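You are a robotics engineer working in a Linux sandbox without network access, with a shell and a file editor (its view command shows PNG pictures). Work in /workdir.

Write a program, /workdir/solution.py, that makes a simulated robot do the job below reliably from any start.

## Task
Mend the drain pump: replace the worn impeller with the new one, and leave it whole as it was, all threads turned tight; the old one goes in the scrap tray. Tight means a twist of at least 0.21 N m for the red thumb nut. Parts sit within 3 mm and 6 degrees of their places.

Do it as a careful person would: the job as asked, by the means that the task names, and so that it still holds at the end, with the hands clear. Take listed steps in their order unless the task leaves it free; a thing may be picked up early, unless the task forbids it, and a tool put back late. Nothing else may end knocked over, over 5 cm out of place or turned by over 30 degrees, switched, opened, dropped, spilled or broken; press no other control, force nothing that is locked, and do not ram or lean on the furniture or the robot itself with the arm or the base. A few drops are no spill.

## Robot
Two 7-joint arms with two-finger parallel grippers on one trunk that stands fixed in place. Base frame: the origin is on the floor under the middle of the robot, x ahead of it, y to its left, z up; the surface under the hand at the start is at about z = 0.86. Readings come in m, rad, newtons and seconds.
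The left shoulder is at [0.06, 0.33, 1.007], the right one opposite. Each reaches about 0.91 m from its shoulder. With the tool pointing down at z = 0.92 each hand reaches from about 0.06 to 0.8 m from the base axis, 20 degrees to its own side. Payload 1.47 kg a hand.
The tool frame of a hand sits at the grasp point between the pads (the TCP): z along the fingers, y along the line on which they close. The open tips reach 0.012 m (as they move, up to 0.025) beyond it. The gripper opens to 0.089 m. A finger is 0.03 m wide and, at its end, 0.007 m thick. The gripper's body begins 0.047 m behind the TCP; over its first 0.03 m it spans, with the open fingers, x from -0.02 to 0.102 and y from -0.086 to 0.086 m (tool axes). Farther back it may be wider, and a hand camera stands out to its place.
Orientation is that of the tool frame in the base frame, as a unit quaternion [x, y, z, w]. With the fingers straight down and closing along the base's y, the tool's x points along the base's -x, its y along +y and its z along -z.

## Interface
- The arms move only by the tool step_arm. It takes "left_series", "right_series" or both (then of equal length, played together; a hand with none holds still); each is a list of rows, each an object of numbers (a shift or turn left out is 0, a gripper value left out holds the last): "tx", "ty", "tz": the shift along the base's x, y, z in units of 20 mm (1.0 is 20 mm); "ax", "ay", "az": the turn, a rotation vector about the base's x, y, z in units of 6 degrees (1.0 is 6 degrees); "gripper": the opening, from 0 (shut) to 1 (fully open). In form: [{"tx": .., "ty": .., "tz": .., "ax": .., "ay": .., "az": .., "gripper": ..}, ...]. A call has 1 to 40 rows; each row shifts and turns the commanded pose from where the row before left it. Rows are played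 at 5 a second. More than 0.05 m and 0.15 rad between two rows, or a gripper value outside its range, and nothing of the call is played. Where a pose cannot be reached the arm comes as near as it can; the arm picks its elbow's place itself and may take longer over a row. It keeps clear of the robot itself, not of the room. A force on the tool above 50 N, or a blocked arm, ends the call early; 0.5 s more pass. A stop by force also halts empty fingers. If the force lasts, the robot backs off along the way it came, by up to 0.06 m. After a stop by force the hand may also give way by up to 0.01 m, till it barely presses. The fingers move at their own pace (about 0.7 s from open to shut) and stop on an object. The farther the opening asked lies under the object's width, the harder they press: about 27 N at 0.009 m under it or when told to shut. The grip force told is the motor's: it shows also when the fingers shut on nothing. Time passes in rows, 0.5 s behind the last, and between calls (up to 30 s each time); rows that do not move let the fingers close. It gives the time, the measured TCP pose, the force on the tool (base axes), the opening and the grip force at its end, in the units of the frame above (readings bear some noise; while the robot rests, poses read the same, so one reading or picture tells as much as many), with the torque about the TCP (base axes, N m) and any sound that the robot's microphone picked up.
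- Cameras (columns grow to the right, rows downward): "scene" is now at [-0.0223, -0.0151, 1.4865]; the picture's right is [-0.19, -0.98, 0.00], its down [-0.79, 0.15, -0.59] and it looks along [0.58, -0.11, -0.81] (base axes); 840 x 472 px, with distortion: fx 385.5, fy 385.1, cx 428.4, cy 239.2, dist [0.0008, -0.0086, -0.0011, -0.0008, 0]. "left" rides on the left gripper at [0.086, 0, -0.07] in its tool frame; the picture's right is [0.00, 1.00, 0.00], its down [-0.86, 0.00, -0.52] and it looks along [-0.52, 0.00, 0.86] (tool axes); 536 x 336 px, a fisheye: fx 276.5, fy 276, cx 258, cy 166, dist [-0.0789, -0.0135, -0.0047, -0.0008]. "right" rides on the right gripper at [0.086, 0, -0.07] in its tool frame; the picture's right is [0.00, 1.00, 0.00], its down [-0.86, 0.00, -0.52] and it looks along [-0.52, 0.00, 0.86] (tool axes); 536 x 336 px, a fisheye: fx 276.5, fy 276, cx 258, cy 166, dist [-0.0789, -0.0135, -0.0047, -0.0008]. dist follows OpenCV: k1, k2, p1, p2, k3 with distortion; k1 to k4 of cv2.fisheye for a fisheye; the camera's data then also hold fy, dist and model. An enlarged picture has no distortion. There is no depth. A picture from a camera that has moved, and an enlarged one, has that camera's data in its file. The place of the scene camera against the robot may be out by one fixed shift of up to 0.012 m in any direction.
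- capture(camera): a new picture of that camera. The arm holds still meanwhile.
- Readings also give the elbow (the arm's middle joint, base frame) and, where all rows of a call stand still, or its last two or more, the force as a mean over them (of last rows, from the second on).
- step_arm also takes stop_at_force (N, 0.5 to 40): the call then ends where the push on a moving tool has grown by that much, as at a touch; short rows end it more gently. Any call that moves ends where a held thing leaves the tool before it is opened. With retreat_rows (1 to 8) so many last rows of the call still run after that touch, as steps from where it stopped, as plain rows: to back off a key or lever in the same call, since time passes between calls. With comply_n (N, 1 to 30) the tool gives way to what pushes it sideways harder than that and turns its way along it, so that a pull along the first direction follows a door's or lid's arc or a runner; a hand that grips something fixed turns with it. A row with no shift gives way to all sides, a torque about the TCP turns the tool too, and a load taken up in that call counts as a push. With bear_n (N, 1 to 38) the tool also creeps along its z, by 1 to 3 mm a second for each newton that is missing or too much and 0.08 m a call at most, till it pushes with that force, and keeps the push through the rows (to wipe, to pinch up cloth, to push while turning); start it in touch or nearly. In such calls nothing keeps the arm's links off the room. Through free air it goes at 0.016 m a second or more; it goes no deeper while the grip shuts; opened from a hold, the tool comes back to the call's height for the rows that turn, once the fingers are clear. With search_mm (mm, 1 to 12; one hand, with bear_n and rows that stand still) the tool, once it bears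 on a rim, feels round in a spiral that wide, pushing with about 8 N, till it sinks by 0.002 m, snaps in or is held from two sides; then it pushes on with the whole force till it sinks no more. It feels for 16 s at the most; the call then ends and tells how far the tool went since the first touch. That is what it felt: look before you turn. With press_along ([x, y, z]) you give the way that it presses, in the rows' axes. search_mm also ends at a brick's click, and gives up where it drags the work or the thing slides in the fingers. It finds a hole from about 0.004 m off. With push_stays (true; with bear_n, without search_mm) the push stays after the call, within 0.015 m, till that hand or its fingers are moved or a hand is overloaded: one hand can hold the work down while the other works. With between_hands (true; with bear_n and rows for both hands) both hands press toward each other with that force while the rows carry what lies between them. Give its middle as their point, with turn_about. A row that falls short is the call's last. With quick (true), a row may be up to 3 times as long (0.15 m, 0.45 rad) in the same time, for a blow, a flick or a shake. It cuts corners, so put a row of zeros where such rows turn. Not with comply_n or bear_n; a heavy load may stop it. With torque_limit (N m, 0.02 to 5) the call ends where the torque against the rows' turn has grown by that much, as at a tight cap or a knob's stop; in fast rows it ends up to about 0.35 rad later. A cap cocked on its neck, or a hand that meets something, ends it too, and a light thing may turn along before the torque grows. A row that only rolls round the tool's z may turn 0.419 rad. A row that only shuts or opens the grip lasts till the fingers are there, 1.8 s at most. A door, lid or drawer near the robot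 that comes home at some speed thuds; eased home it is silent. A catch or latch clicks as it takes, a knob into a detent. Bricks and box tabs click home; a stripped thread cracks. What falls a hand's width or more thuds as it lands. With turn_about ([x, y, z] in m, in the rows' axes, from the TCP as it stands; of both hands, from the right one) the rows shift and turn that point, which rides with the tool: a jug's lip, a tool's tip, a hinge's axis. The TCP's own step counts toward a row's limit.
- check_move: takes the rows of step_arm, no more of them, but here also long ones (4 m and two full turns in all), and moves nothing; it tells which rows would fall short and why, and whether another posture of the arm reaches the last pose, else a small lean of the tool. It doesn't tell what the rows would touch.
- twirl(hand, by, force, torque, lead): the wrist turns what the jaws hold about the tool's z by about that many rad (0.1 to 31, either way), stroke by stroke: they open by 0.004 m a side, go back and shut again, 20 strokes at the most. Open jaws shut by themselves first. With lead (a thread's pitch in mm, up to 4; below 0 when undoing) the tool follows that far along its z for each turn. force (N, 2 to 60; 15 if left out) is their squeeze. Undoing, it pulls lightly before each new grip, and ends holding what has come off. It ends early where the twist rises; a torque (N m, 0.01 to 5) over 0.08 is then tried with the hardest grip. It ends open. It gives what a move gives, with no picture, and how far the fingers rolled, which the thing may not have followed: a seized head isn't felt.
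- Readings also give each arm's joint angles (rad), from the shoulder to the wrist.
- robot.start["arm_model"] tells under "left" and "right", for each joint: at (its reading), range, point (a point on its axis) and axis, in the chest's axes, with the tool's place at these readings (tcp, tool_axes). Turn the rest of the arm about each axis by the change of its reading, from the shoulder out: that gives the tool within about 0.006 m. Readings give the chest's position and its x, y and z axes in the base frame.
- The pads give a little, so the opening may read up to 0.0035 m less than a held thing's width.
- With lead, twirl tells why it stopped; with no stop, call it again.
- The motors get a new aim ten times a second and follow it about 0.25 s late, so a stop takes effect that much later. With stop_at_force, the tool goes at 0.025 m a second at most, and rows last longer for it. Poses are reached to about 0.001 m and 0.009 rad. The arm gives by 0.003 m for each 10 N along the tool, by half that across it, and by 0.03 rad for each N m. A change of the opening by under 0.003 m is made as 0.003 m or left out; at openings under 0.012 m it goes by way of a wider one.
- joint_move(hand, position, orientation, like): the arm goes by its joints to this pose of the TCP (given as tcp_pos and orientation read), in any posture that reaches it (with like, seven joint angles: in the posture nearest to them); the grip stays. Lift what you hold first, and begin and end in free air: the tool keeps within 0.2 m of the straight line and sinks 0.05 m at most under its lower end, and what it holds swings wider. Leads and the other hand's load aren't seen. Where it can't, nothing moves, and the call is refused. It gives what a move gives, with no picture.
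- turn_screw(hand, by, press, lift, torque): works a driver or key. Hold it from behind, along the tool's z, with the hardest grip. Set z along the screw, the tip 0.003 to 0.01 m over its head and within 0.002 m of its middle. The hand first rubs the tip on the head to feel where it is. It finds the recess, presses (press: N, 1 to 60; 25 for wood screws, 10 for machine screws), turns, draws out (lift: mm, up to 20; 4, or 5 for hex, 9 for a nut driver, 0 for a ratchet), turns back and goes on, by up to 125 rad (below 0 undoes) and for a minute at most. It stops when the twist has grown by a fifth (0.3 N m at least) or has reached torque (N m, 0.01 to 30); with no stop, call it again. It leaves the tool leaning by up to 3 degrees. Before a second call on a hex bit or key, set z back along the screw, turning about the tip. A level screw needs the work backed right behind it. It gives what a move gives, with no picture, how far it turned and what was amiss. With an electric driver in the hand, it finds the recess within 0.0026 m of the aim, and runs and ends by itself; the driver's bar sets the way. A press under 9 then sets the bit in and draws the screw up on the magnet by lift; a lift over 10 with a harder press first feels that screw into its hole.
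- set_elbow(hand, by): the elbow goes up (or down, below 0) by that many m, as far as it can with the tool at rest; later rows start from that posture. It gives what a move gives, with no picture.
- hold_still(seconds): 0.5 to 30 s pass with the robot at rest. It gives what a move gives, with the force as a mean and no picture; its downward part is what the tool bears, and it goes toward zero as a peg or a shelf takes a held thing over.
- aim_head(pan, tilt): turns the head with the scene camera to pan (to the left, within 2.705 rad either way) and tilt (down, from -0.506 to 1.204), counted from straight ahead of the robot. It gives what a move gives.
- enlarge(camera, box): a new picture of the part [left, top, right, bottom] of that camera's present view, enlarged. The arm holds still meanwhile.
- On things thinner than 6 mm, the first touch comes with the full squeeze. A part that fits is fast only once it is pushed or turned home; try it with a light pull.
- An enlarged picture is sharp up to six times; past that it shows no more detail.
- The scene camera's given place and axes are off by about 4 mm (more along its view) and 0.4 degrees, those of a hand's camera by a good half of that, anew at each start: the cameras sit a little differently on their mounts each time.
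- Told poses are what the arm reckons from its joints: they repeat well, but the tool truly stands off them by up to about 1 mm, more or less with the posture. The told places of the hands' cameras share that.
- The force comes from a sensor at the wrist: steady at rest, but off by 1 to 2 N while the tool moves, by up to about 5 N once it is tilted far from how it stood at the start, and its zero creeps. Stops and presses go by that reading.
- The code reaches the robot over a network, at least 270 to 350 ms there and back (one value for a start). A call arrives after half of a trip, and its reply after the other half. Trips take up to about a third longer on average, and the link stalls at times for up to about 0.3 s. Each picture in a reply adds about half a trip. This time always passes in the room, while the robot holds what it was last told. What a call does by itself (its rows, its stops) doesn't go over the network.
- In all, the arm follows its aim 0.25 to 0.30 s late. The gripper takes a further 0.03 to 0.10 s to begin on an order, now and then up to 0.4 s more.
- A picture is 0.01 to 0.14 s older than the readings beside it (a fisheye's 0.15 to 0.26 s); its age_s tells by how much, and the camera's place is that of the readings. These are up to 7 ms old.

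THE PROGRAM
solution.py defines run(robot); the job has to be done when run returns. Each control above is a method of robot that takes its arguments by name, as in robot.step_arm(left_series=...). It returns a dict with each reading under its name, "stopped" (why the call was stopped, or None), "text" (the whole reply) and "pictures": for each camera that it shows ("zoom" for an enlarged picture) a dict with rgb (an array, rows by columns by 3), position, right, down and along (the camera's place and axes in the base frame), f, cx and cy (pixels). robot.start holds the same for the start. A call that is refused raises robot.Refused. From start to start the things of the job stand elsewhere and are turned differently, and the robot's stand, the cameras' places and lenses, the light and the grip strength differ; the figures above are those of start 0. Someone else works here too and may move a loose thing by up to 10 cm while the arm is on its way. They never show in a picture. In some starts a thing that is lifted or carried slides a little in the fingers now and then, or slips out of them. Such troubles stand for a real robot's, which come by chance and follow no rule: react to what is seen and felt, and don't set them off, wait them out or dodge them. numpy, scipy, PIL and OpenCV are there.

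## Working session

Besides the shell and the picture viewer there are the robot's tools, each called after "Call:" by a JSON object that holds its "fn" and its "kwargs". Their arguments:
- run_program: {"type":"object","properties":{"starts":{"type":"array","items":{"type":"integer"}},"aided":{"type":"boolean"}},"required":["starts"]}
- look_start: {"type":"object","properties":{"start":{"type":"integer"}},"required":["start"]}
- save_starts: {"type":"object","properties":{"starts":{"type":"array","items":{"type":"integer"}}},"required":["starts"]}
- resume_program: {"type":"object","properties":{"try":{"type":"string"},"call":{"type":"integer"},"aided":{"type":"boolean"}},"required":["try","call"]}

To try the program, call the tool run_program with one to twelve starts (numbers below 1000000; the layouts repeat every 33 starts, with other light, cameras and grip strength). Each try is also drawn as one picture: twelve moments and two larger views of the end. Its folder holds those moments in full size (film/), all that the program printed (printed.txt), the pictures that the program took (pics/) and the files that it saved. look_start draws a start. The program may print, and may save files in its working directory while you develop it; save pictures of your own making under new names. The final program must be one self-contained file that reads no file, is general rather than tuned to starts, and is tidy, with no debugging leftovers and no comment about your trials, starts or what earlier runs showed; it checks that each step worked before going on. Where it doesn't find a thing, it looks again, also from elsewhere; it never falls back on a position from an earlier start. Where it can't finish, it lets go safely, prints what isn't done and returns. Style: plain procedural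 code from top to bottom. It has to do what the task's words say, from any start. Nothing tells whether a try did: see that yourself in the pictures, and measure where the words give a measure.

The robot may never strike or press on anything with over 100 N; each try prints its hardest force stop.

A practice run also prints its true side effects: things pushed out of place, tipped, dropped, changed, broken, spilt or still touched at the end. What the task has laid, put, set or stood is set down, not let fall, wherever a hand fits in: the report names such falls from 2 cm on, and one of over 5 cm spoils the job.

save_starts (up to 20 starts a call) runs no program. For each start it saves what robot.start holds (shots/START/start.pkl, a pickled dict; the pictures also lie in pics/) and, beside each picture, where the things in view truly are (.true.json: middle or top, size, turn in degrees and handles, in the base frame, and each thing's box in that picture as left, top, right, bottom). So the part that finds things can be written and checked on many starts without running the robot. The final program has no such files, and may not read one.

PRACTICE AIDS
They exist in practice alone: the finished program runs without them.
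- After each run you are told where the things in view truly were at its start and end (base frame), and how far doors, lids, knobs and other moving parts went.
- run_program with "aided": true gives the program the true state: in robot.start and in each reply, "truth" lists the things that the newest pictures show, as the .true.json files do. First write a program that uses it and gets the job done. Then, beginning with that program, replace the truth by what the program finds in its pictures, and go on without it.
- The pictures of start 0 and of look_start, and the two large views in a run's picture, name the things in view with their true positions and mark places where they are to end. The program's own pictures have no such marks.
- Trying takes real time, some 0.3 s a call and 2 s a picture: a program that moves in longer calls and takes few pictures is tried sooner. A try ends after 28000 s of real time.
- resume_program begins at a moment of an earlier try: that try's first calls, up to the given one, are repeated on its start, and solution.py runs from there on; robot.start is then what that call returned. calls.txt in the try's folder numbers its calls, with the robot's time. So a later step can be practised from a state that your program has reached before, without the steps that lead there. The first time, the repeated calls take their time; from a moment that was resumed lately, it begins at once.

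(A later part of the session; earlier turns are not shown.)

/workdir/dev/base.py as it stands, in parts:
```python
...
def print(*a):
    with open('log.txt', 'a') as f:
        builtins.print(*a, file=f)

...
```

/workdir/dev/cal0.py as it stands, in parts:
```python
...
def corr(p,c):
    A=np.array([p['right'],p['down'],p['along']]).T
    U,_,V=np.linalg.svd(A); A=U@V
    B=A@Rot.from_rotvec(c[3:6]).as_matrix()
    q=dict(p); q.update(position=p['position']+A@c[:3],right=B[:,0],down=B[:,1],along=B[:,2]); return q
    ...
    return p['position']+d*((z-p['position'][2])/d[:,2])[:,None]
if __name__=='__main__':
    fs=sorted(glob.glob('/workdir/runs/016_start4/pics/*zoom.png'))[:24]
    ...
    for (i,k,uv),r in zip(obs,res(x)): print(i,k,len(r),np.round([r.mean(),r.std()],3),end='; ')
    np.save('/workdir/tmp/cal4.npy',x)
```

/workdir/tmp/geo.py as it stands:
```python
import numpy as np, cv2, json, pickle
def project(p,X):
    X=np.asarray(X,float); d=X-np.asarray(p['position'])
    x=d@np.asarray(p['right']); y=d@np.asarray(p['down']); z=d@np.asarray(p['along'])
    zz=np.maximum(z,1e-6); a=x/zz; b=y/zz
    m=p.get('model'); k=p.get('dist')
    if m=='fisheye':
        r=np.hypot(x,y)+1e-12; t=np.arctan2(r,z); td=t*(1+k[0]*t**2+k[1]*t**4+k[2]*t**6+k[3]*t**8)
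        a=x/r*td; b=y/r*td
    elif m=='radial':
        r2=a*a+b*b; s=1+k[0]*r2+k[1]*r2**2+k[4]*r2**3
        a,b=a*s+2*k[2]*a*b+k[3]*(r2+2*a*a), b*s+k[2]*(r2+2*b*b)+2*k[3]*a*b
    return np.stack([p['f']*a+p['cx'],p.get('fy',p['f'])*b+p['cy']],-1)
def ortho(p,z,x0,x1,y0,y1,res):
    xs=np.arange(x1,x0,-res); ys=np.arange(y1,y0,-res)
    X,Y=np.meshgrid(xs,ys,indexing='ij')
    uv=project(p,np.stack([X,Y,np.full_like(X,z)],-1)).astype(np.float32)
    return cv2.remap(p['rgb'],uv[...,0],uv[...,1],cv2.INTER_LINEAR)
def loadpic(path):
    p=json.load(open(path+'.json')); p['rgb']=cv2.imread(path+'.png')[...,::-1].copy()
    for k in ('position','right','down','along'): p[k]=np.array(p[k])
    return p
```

View /workdir/tmp/a.png

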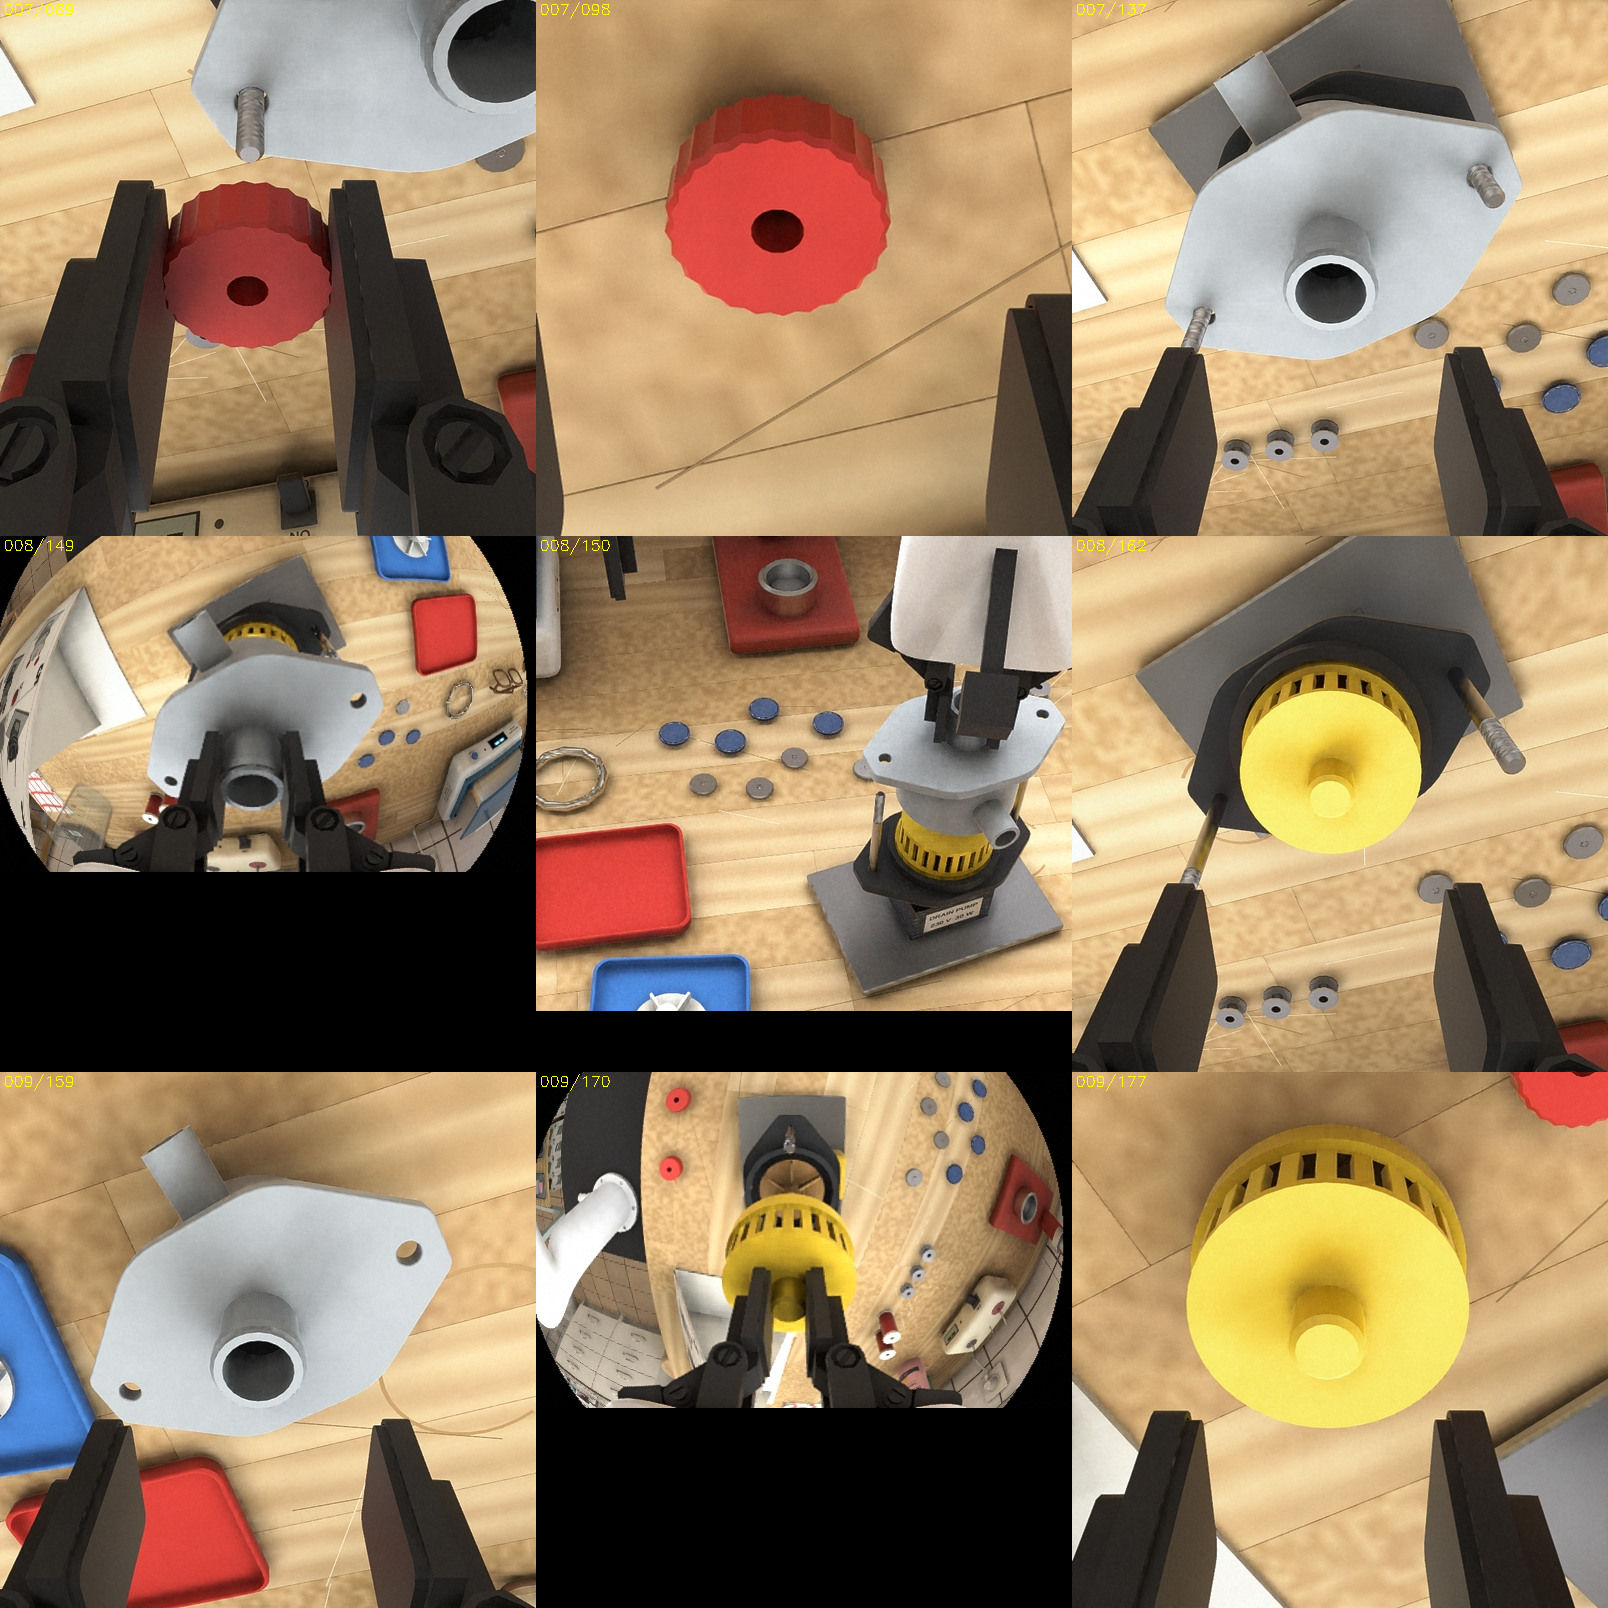

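View /workdir/tmp/b.png

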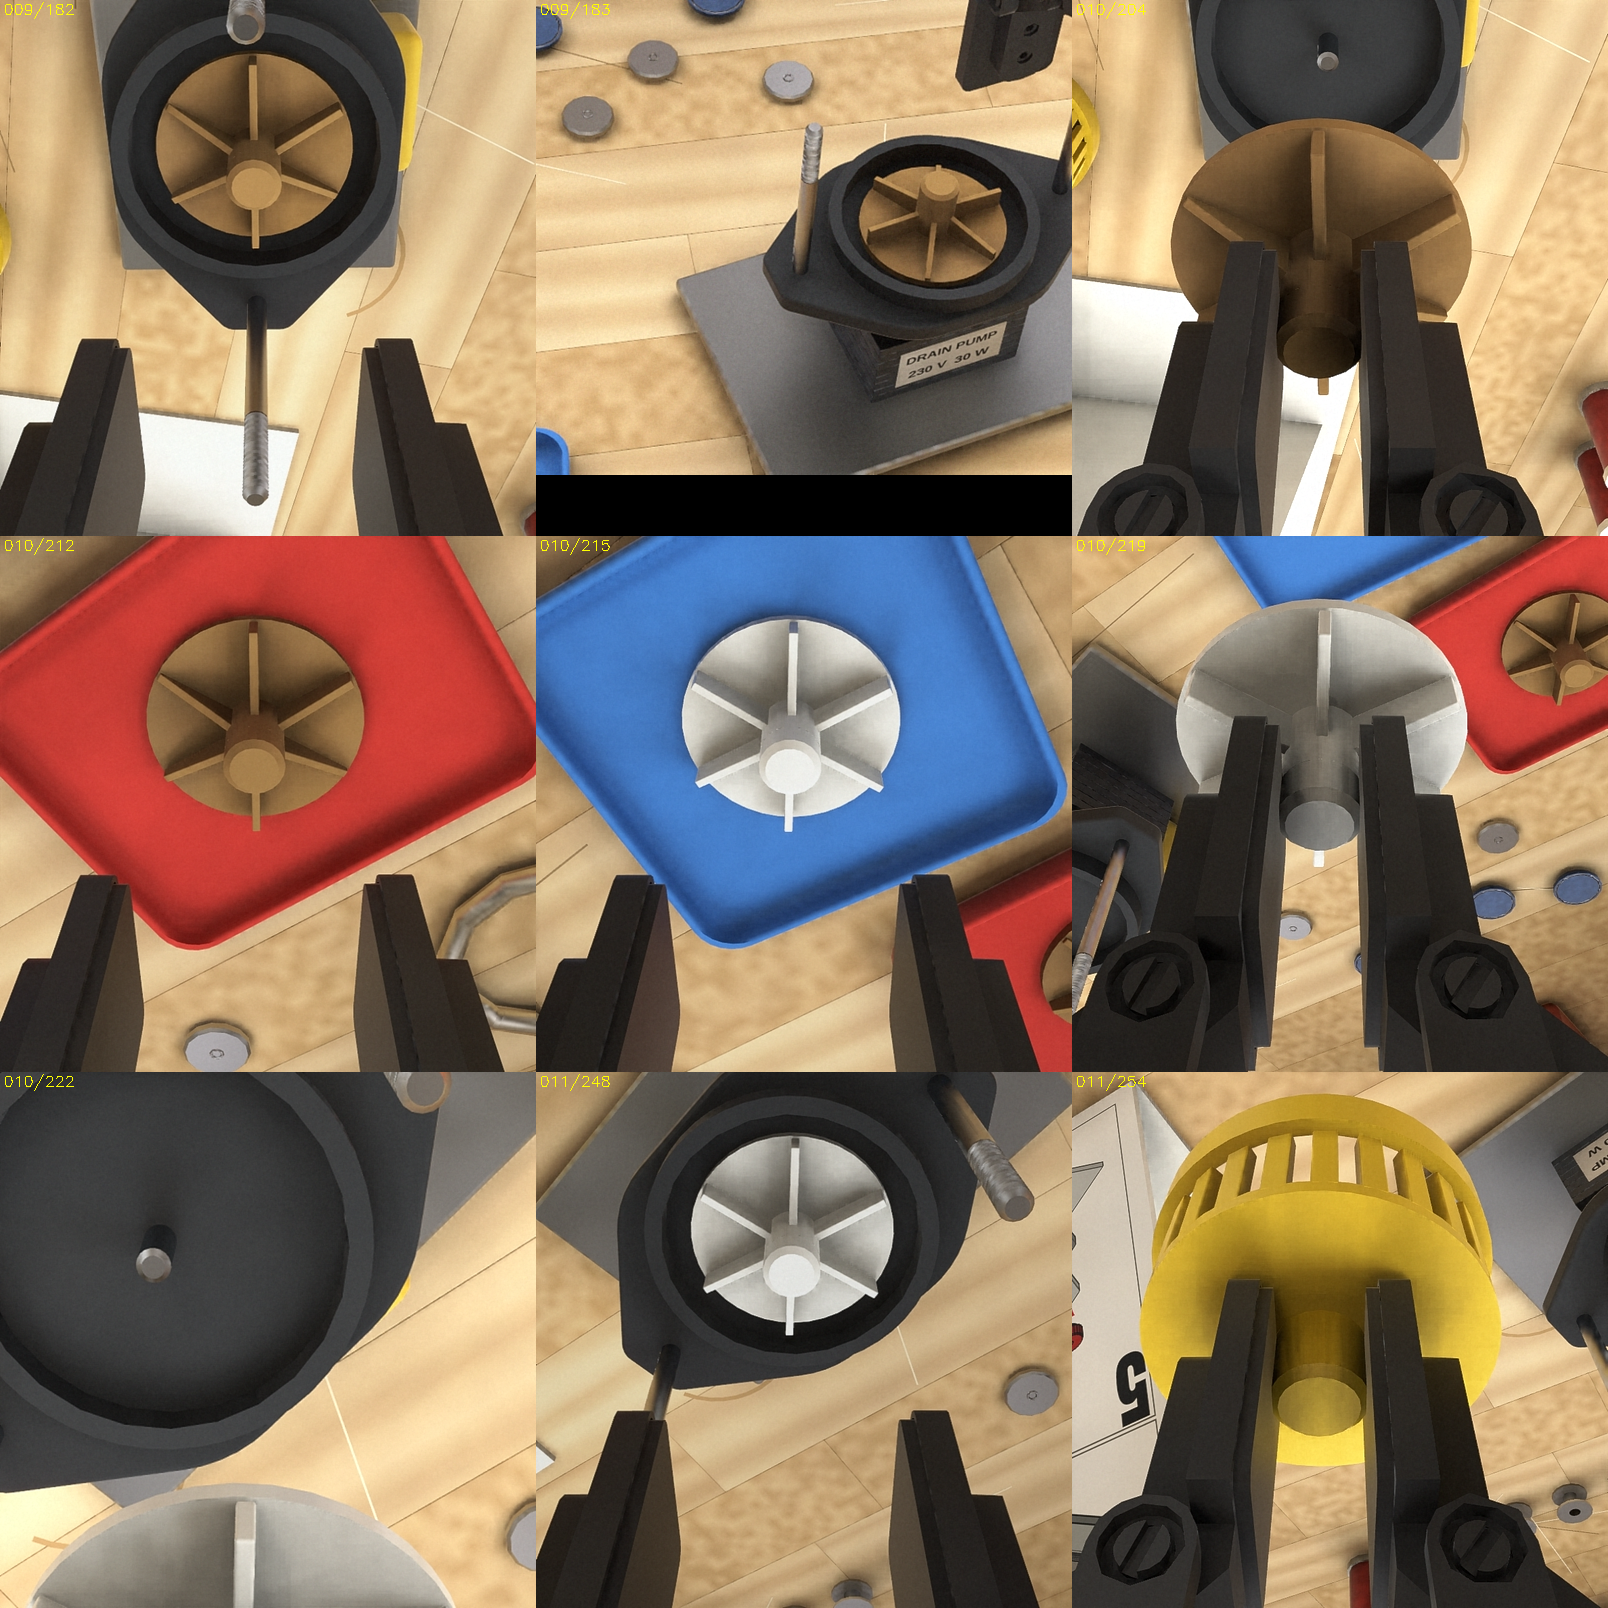

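```bash
cd /workdir; cat > dev/meas.py <<'E'
import sys; sys.path.insert(0,'/workdir/tmp'); sys.path.insert(0,'/workdir/dev')
from geo import *
from cal0 import corr
import glob
cal=np.load('/workdir/tmp/cal4.npy')
def pic(f):
    r,n=f.split('/'); return corr(loadpic(glob.glob(f'/workdir/runs/{r}_start4/pics/{n}_*.png')[0][:-4]),cal)
def view(p,c,yaw,z,h,px=800):
    t=np.linspace(-h,h,px); U,V=np.meshgrid(t,-t); a=np.radians(yaw)
    X=np.stack([c[0]+U*np.cos(a)-V*np.sin(a),c[1]+U*np.sin(a)+V*np.cos(a),0*U+z],-1)
    uv=project(p,X).astype(np.float32); im=cv2.remap(p['rgb'],uv[...,0],uv[...,1],cv2.INTER_CUBIC)[...,::-1].copy()
    o=im.copy()
    for k in range(-12,13):
        q=int(round((k*.01+h)/(2*h)*(px-1))); cv2.line(o,(q,0),(q,px),(255,255,0),1); cv2.line(o,(0,q),(px,q),(255,255,0),1)
        cv2.putText(im,str(k*10),(q+2,12),0,.4,(255,0,0)); cv2.putText(im,str(-k*10),(2,q-2),0,.4,(255,0,0))
    return cv2.addWeighted(im,.7,o,.3,0)
if __name__=='__main__':
    print(cal)
    c=(cal[8:10]+cal[10:12])/2; d=cal[10:12]-cal[8:10]; yaw=np.degrees(np.arctan2(d[1],d[0])); print(c,yaw)
    cv2.imwrite('/workdir/tmp/a.png',np.vstack([np.hstack([view(pic('016/015'),c,yaw,.987,.08),view(pic('016/004'),c,yaw,.987,.08)]),np.hstack([view(pic('016/004'),c,yaw,.864,.1),view(pic('016/027'),c,yaw,.864,.1)])]))
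E
python3 dev/meas.py; python3 - <<'E'
import json,collections
S=collections.defaultdict(set)
for s in range(33):
    for c in ['scene','left','right']:
        for t in json.load(open(f'/workdir/shots/{s}/pics/000_{c}.true.json'))['things']:
            if any(w in t['name'] for w in ('pump','impel','nut','tray','dish','strain')): S[t['name']].add((tuple(t['size']),tuple(t['foot_top_z'])))
for k,v in S.items(): print(k,v)
print(json.load(open(f'/workdir/shots/0/pics/000_scene.true.json'))['things'][:3])
E
```

```text
[ 2.46198166e-03 -1.37820196e-03  3.75538115e-03  3.73735003e-03
 -2.63219056e-03  6.61194668e-04  3.85555956e-01 -1.78775638e-01
  3.73910690e-01 -1.27033029e-01  3.97284335e-01 -2.30588892e-01
  1.03903542e-02  1.39588269e-02  1.00195353e+00]
[ 0.38559751 -0.17881096] -77.28087612654856
drain pump motor {((0.16, 0.11, 0.148), (0.86, 1.008))}
new impeller {((0.054, 0.054, 0.026), (0.864, 0.89))}
pump cover {((0.128, 0.102, 0.076), (0.938, 1.014))}
red thumb nut {((0.028, 0.028, 0.016), (0.987, 1.003))}
pump leaflet {((0.42, 0.193, 0.265), (0.86, 1.125))}
scrap tray {((0.12, 0.1, 0.012), (0.86, 0.872))}
spares dish {((0.11, 0.11, 0.012), (0.86, 0.872))}
[{'name': 'drain pump motor', 'centre': [0.362, -0.203, 0.934], 'size': [0.16, 0.11, 0.148], 'yaw': -119.0, 'tilt': 0, 'foot_top_z': [0.86, 1.008], 'box': [435, 200, 529, 293]}, {'name': 'new impeller', 'centre': [0.326, 0.132, 0.877], 'size': [0.054, 0.054, 0.026], 'yaw': 96.0, 'tilt': 0, 'foot_top_z': [0.864, 0.89], 'box': [289, 288, 321, 318]}, {'name': 'pump cover', 'centre': [0.352, -0.198, 0.976], 'size': [0.128, 0.102, 0.076], 'yaw': -119.0, 'tilt': 0, 'foot_top_z': [0.938, 1.014], 'box': [453, 197, 529, 259]}]
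```

View /workdir/tmp/a.png

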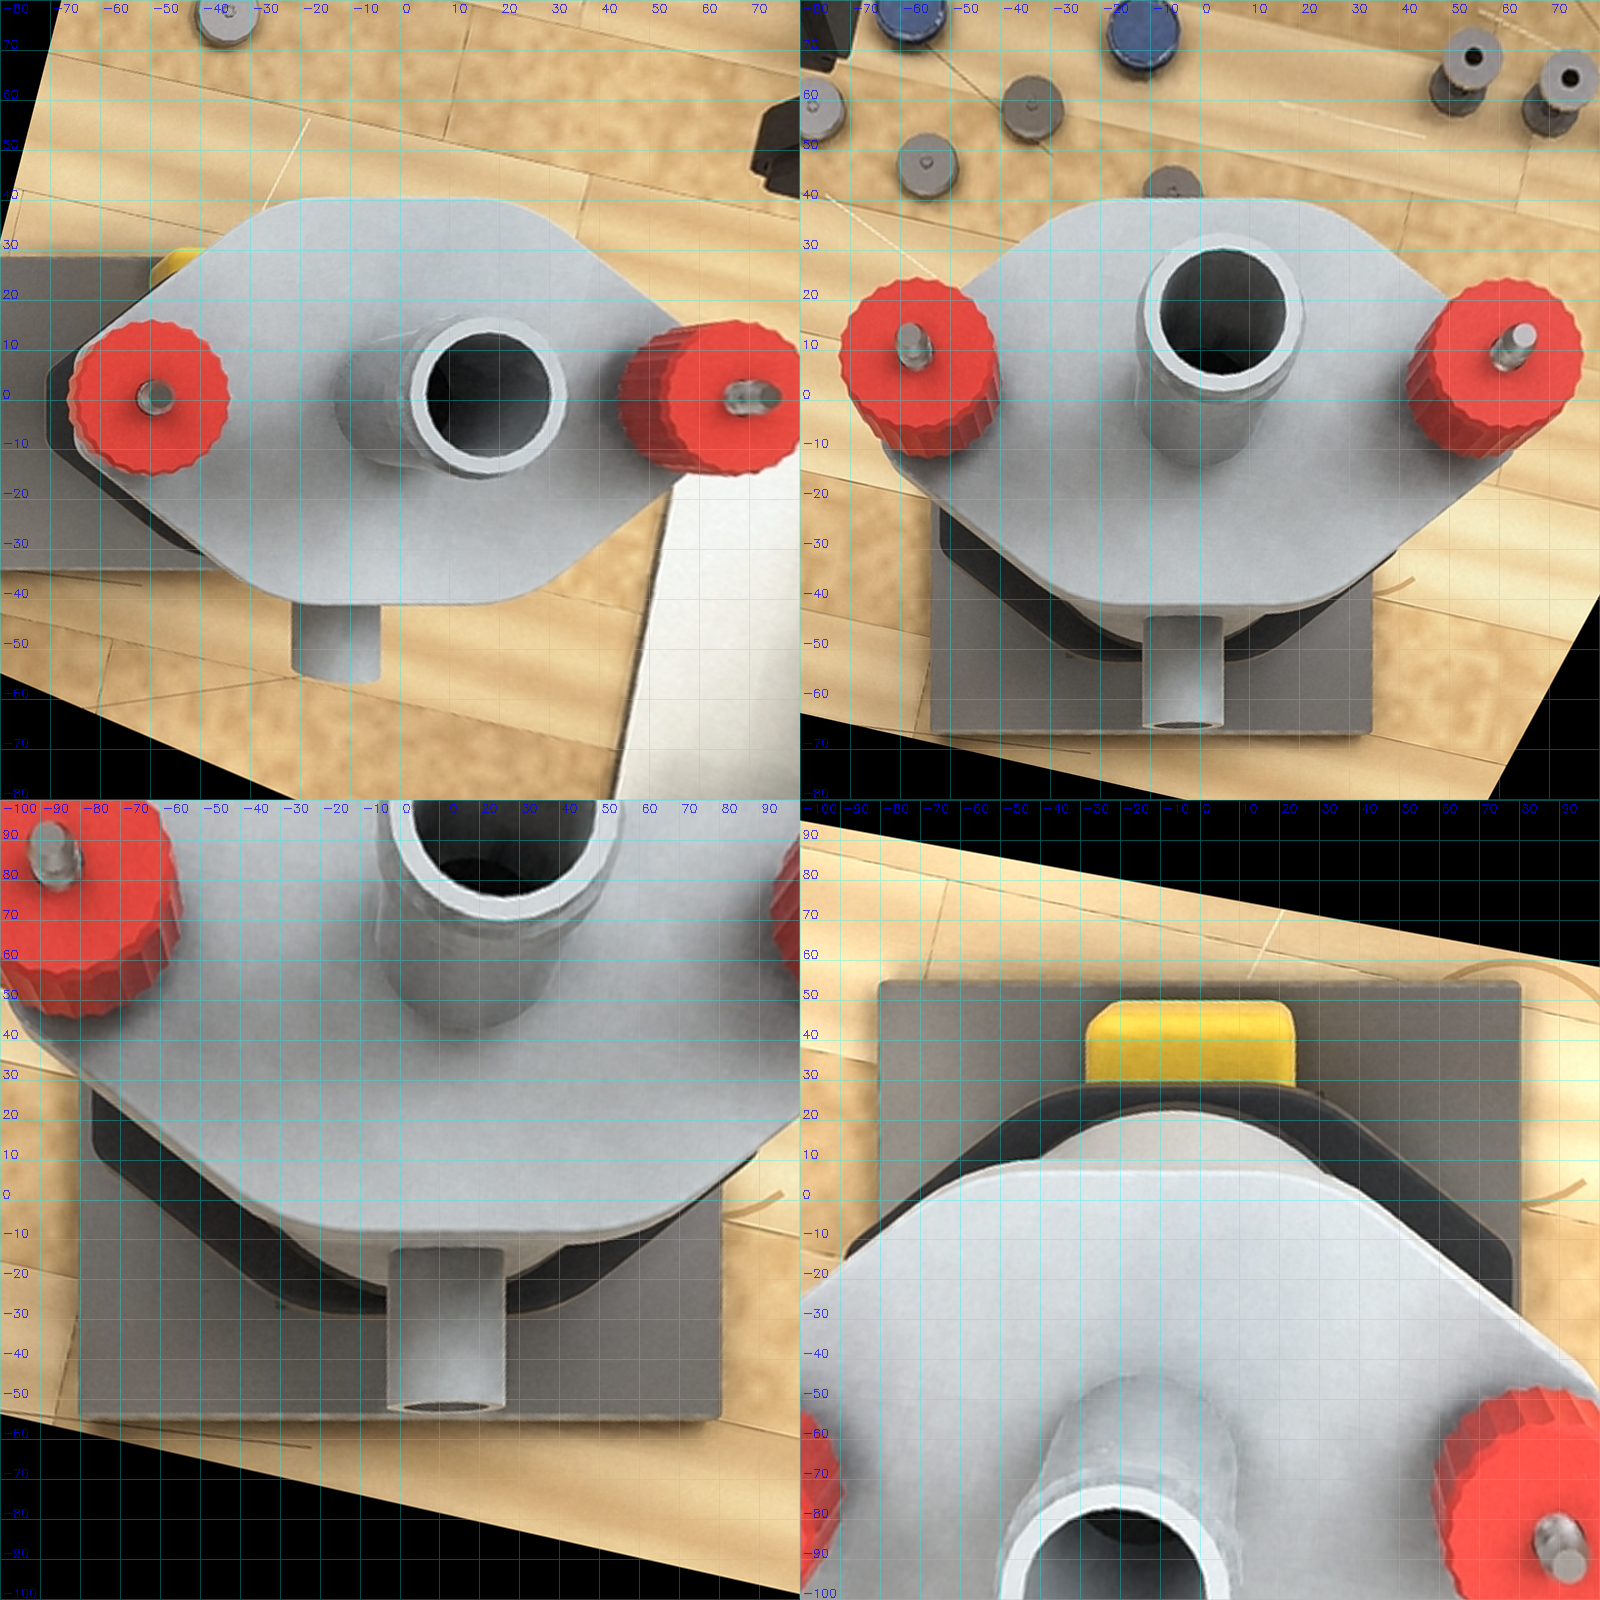

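```bash
cd /workdir; cat > dev/m2.py <<'E'
from meas import *
c=(.3856,-.1788); yaw=-77.6
def g(im): return (255*(im/255.)**.6).astype(np.uint8)
cv2.imwrite('/workdir/tmp/a.png',np.vstack([np.hstack([g(view(pic('009/182'),c,yaw,.930,.08)),g(view(pic('008/162'),c,yaw,.930,.08))]),np.hstack([g(view(pic('009/182'),c,yaw,.938,.05)),view(pic('008/162'),c,yaw,.964,.05)])]))
E
cd dev; python3 m2.py
```

```text
(no output)
```

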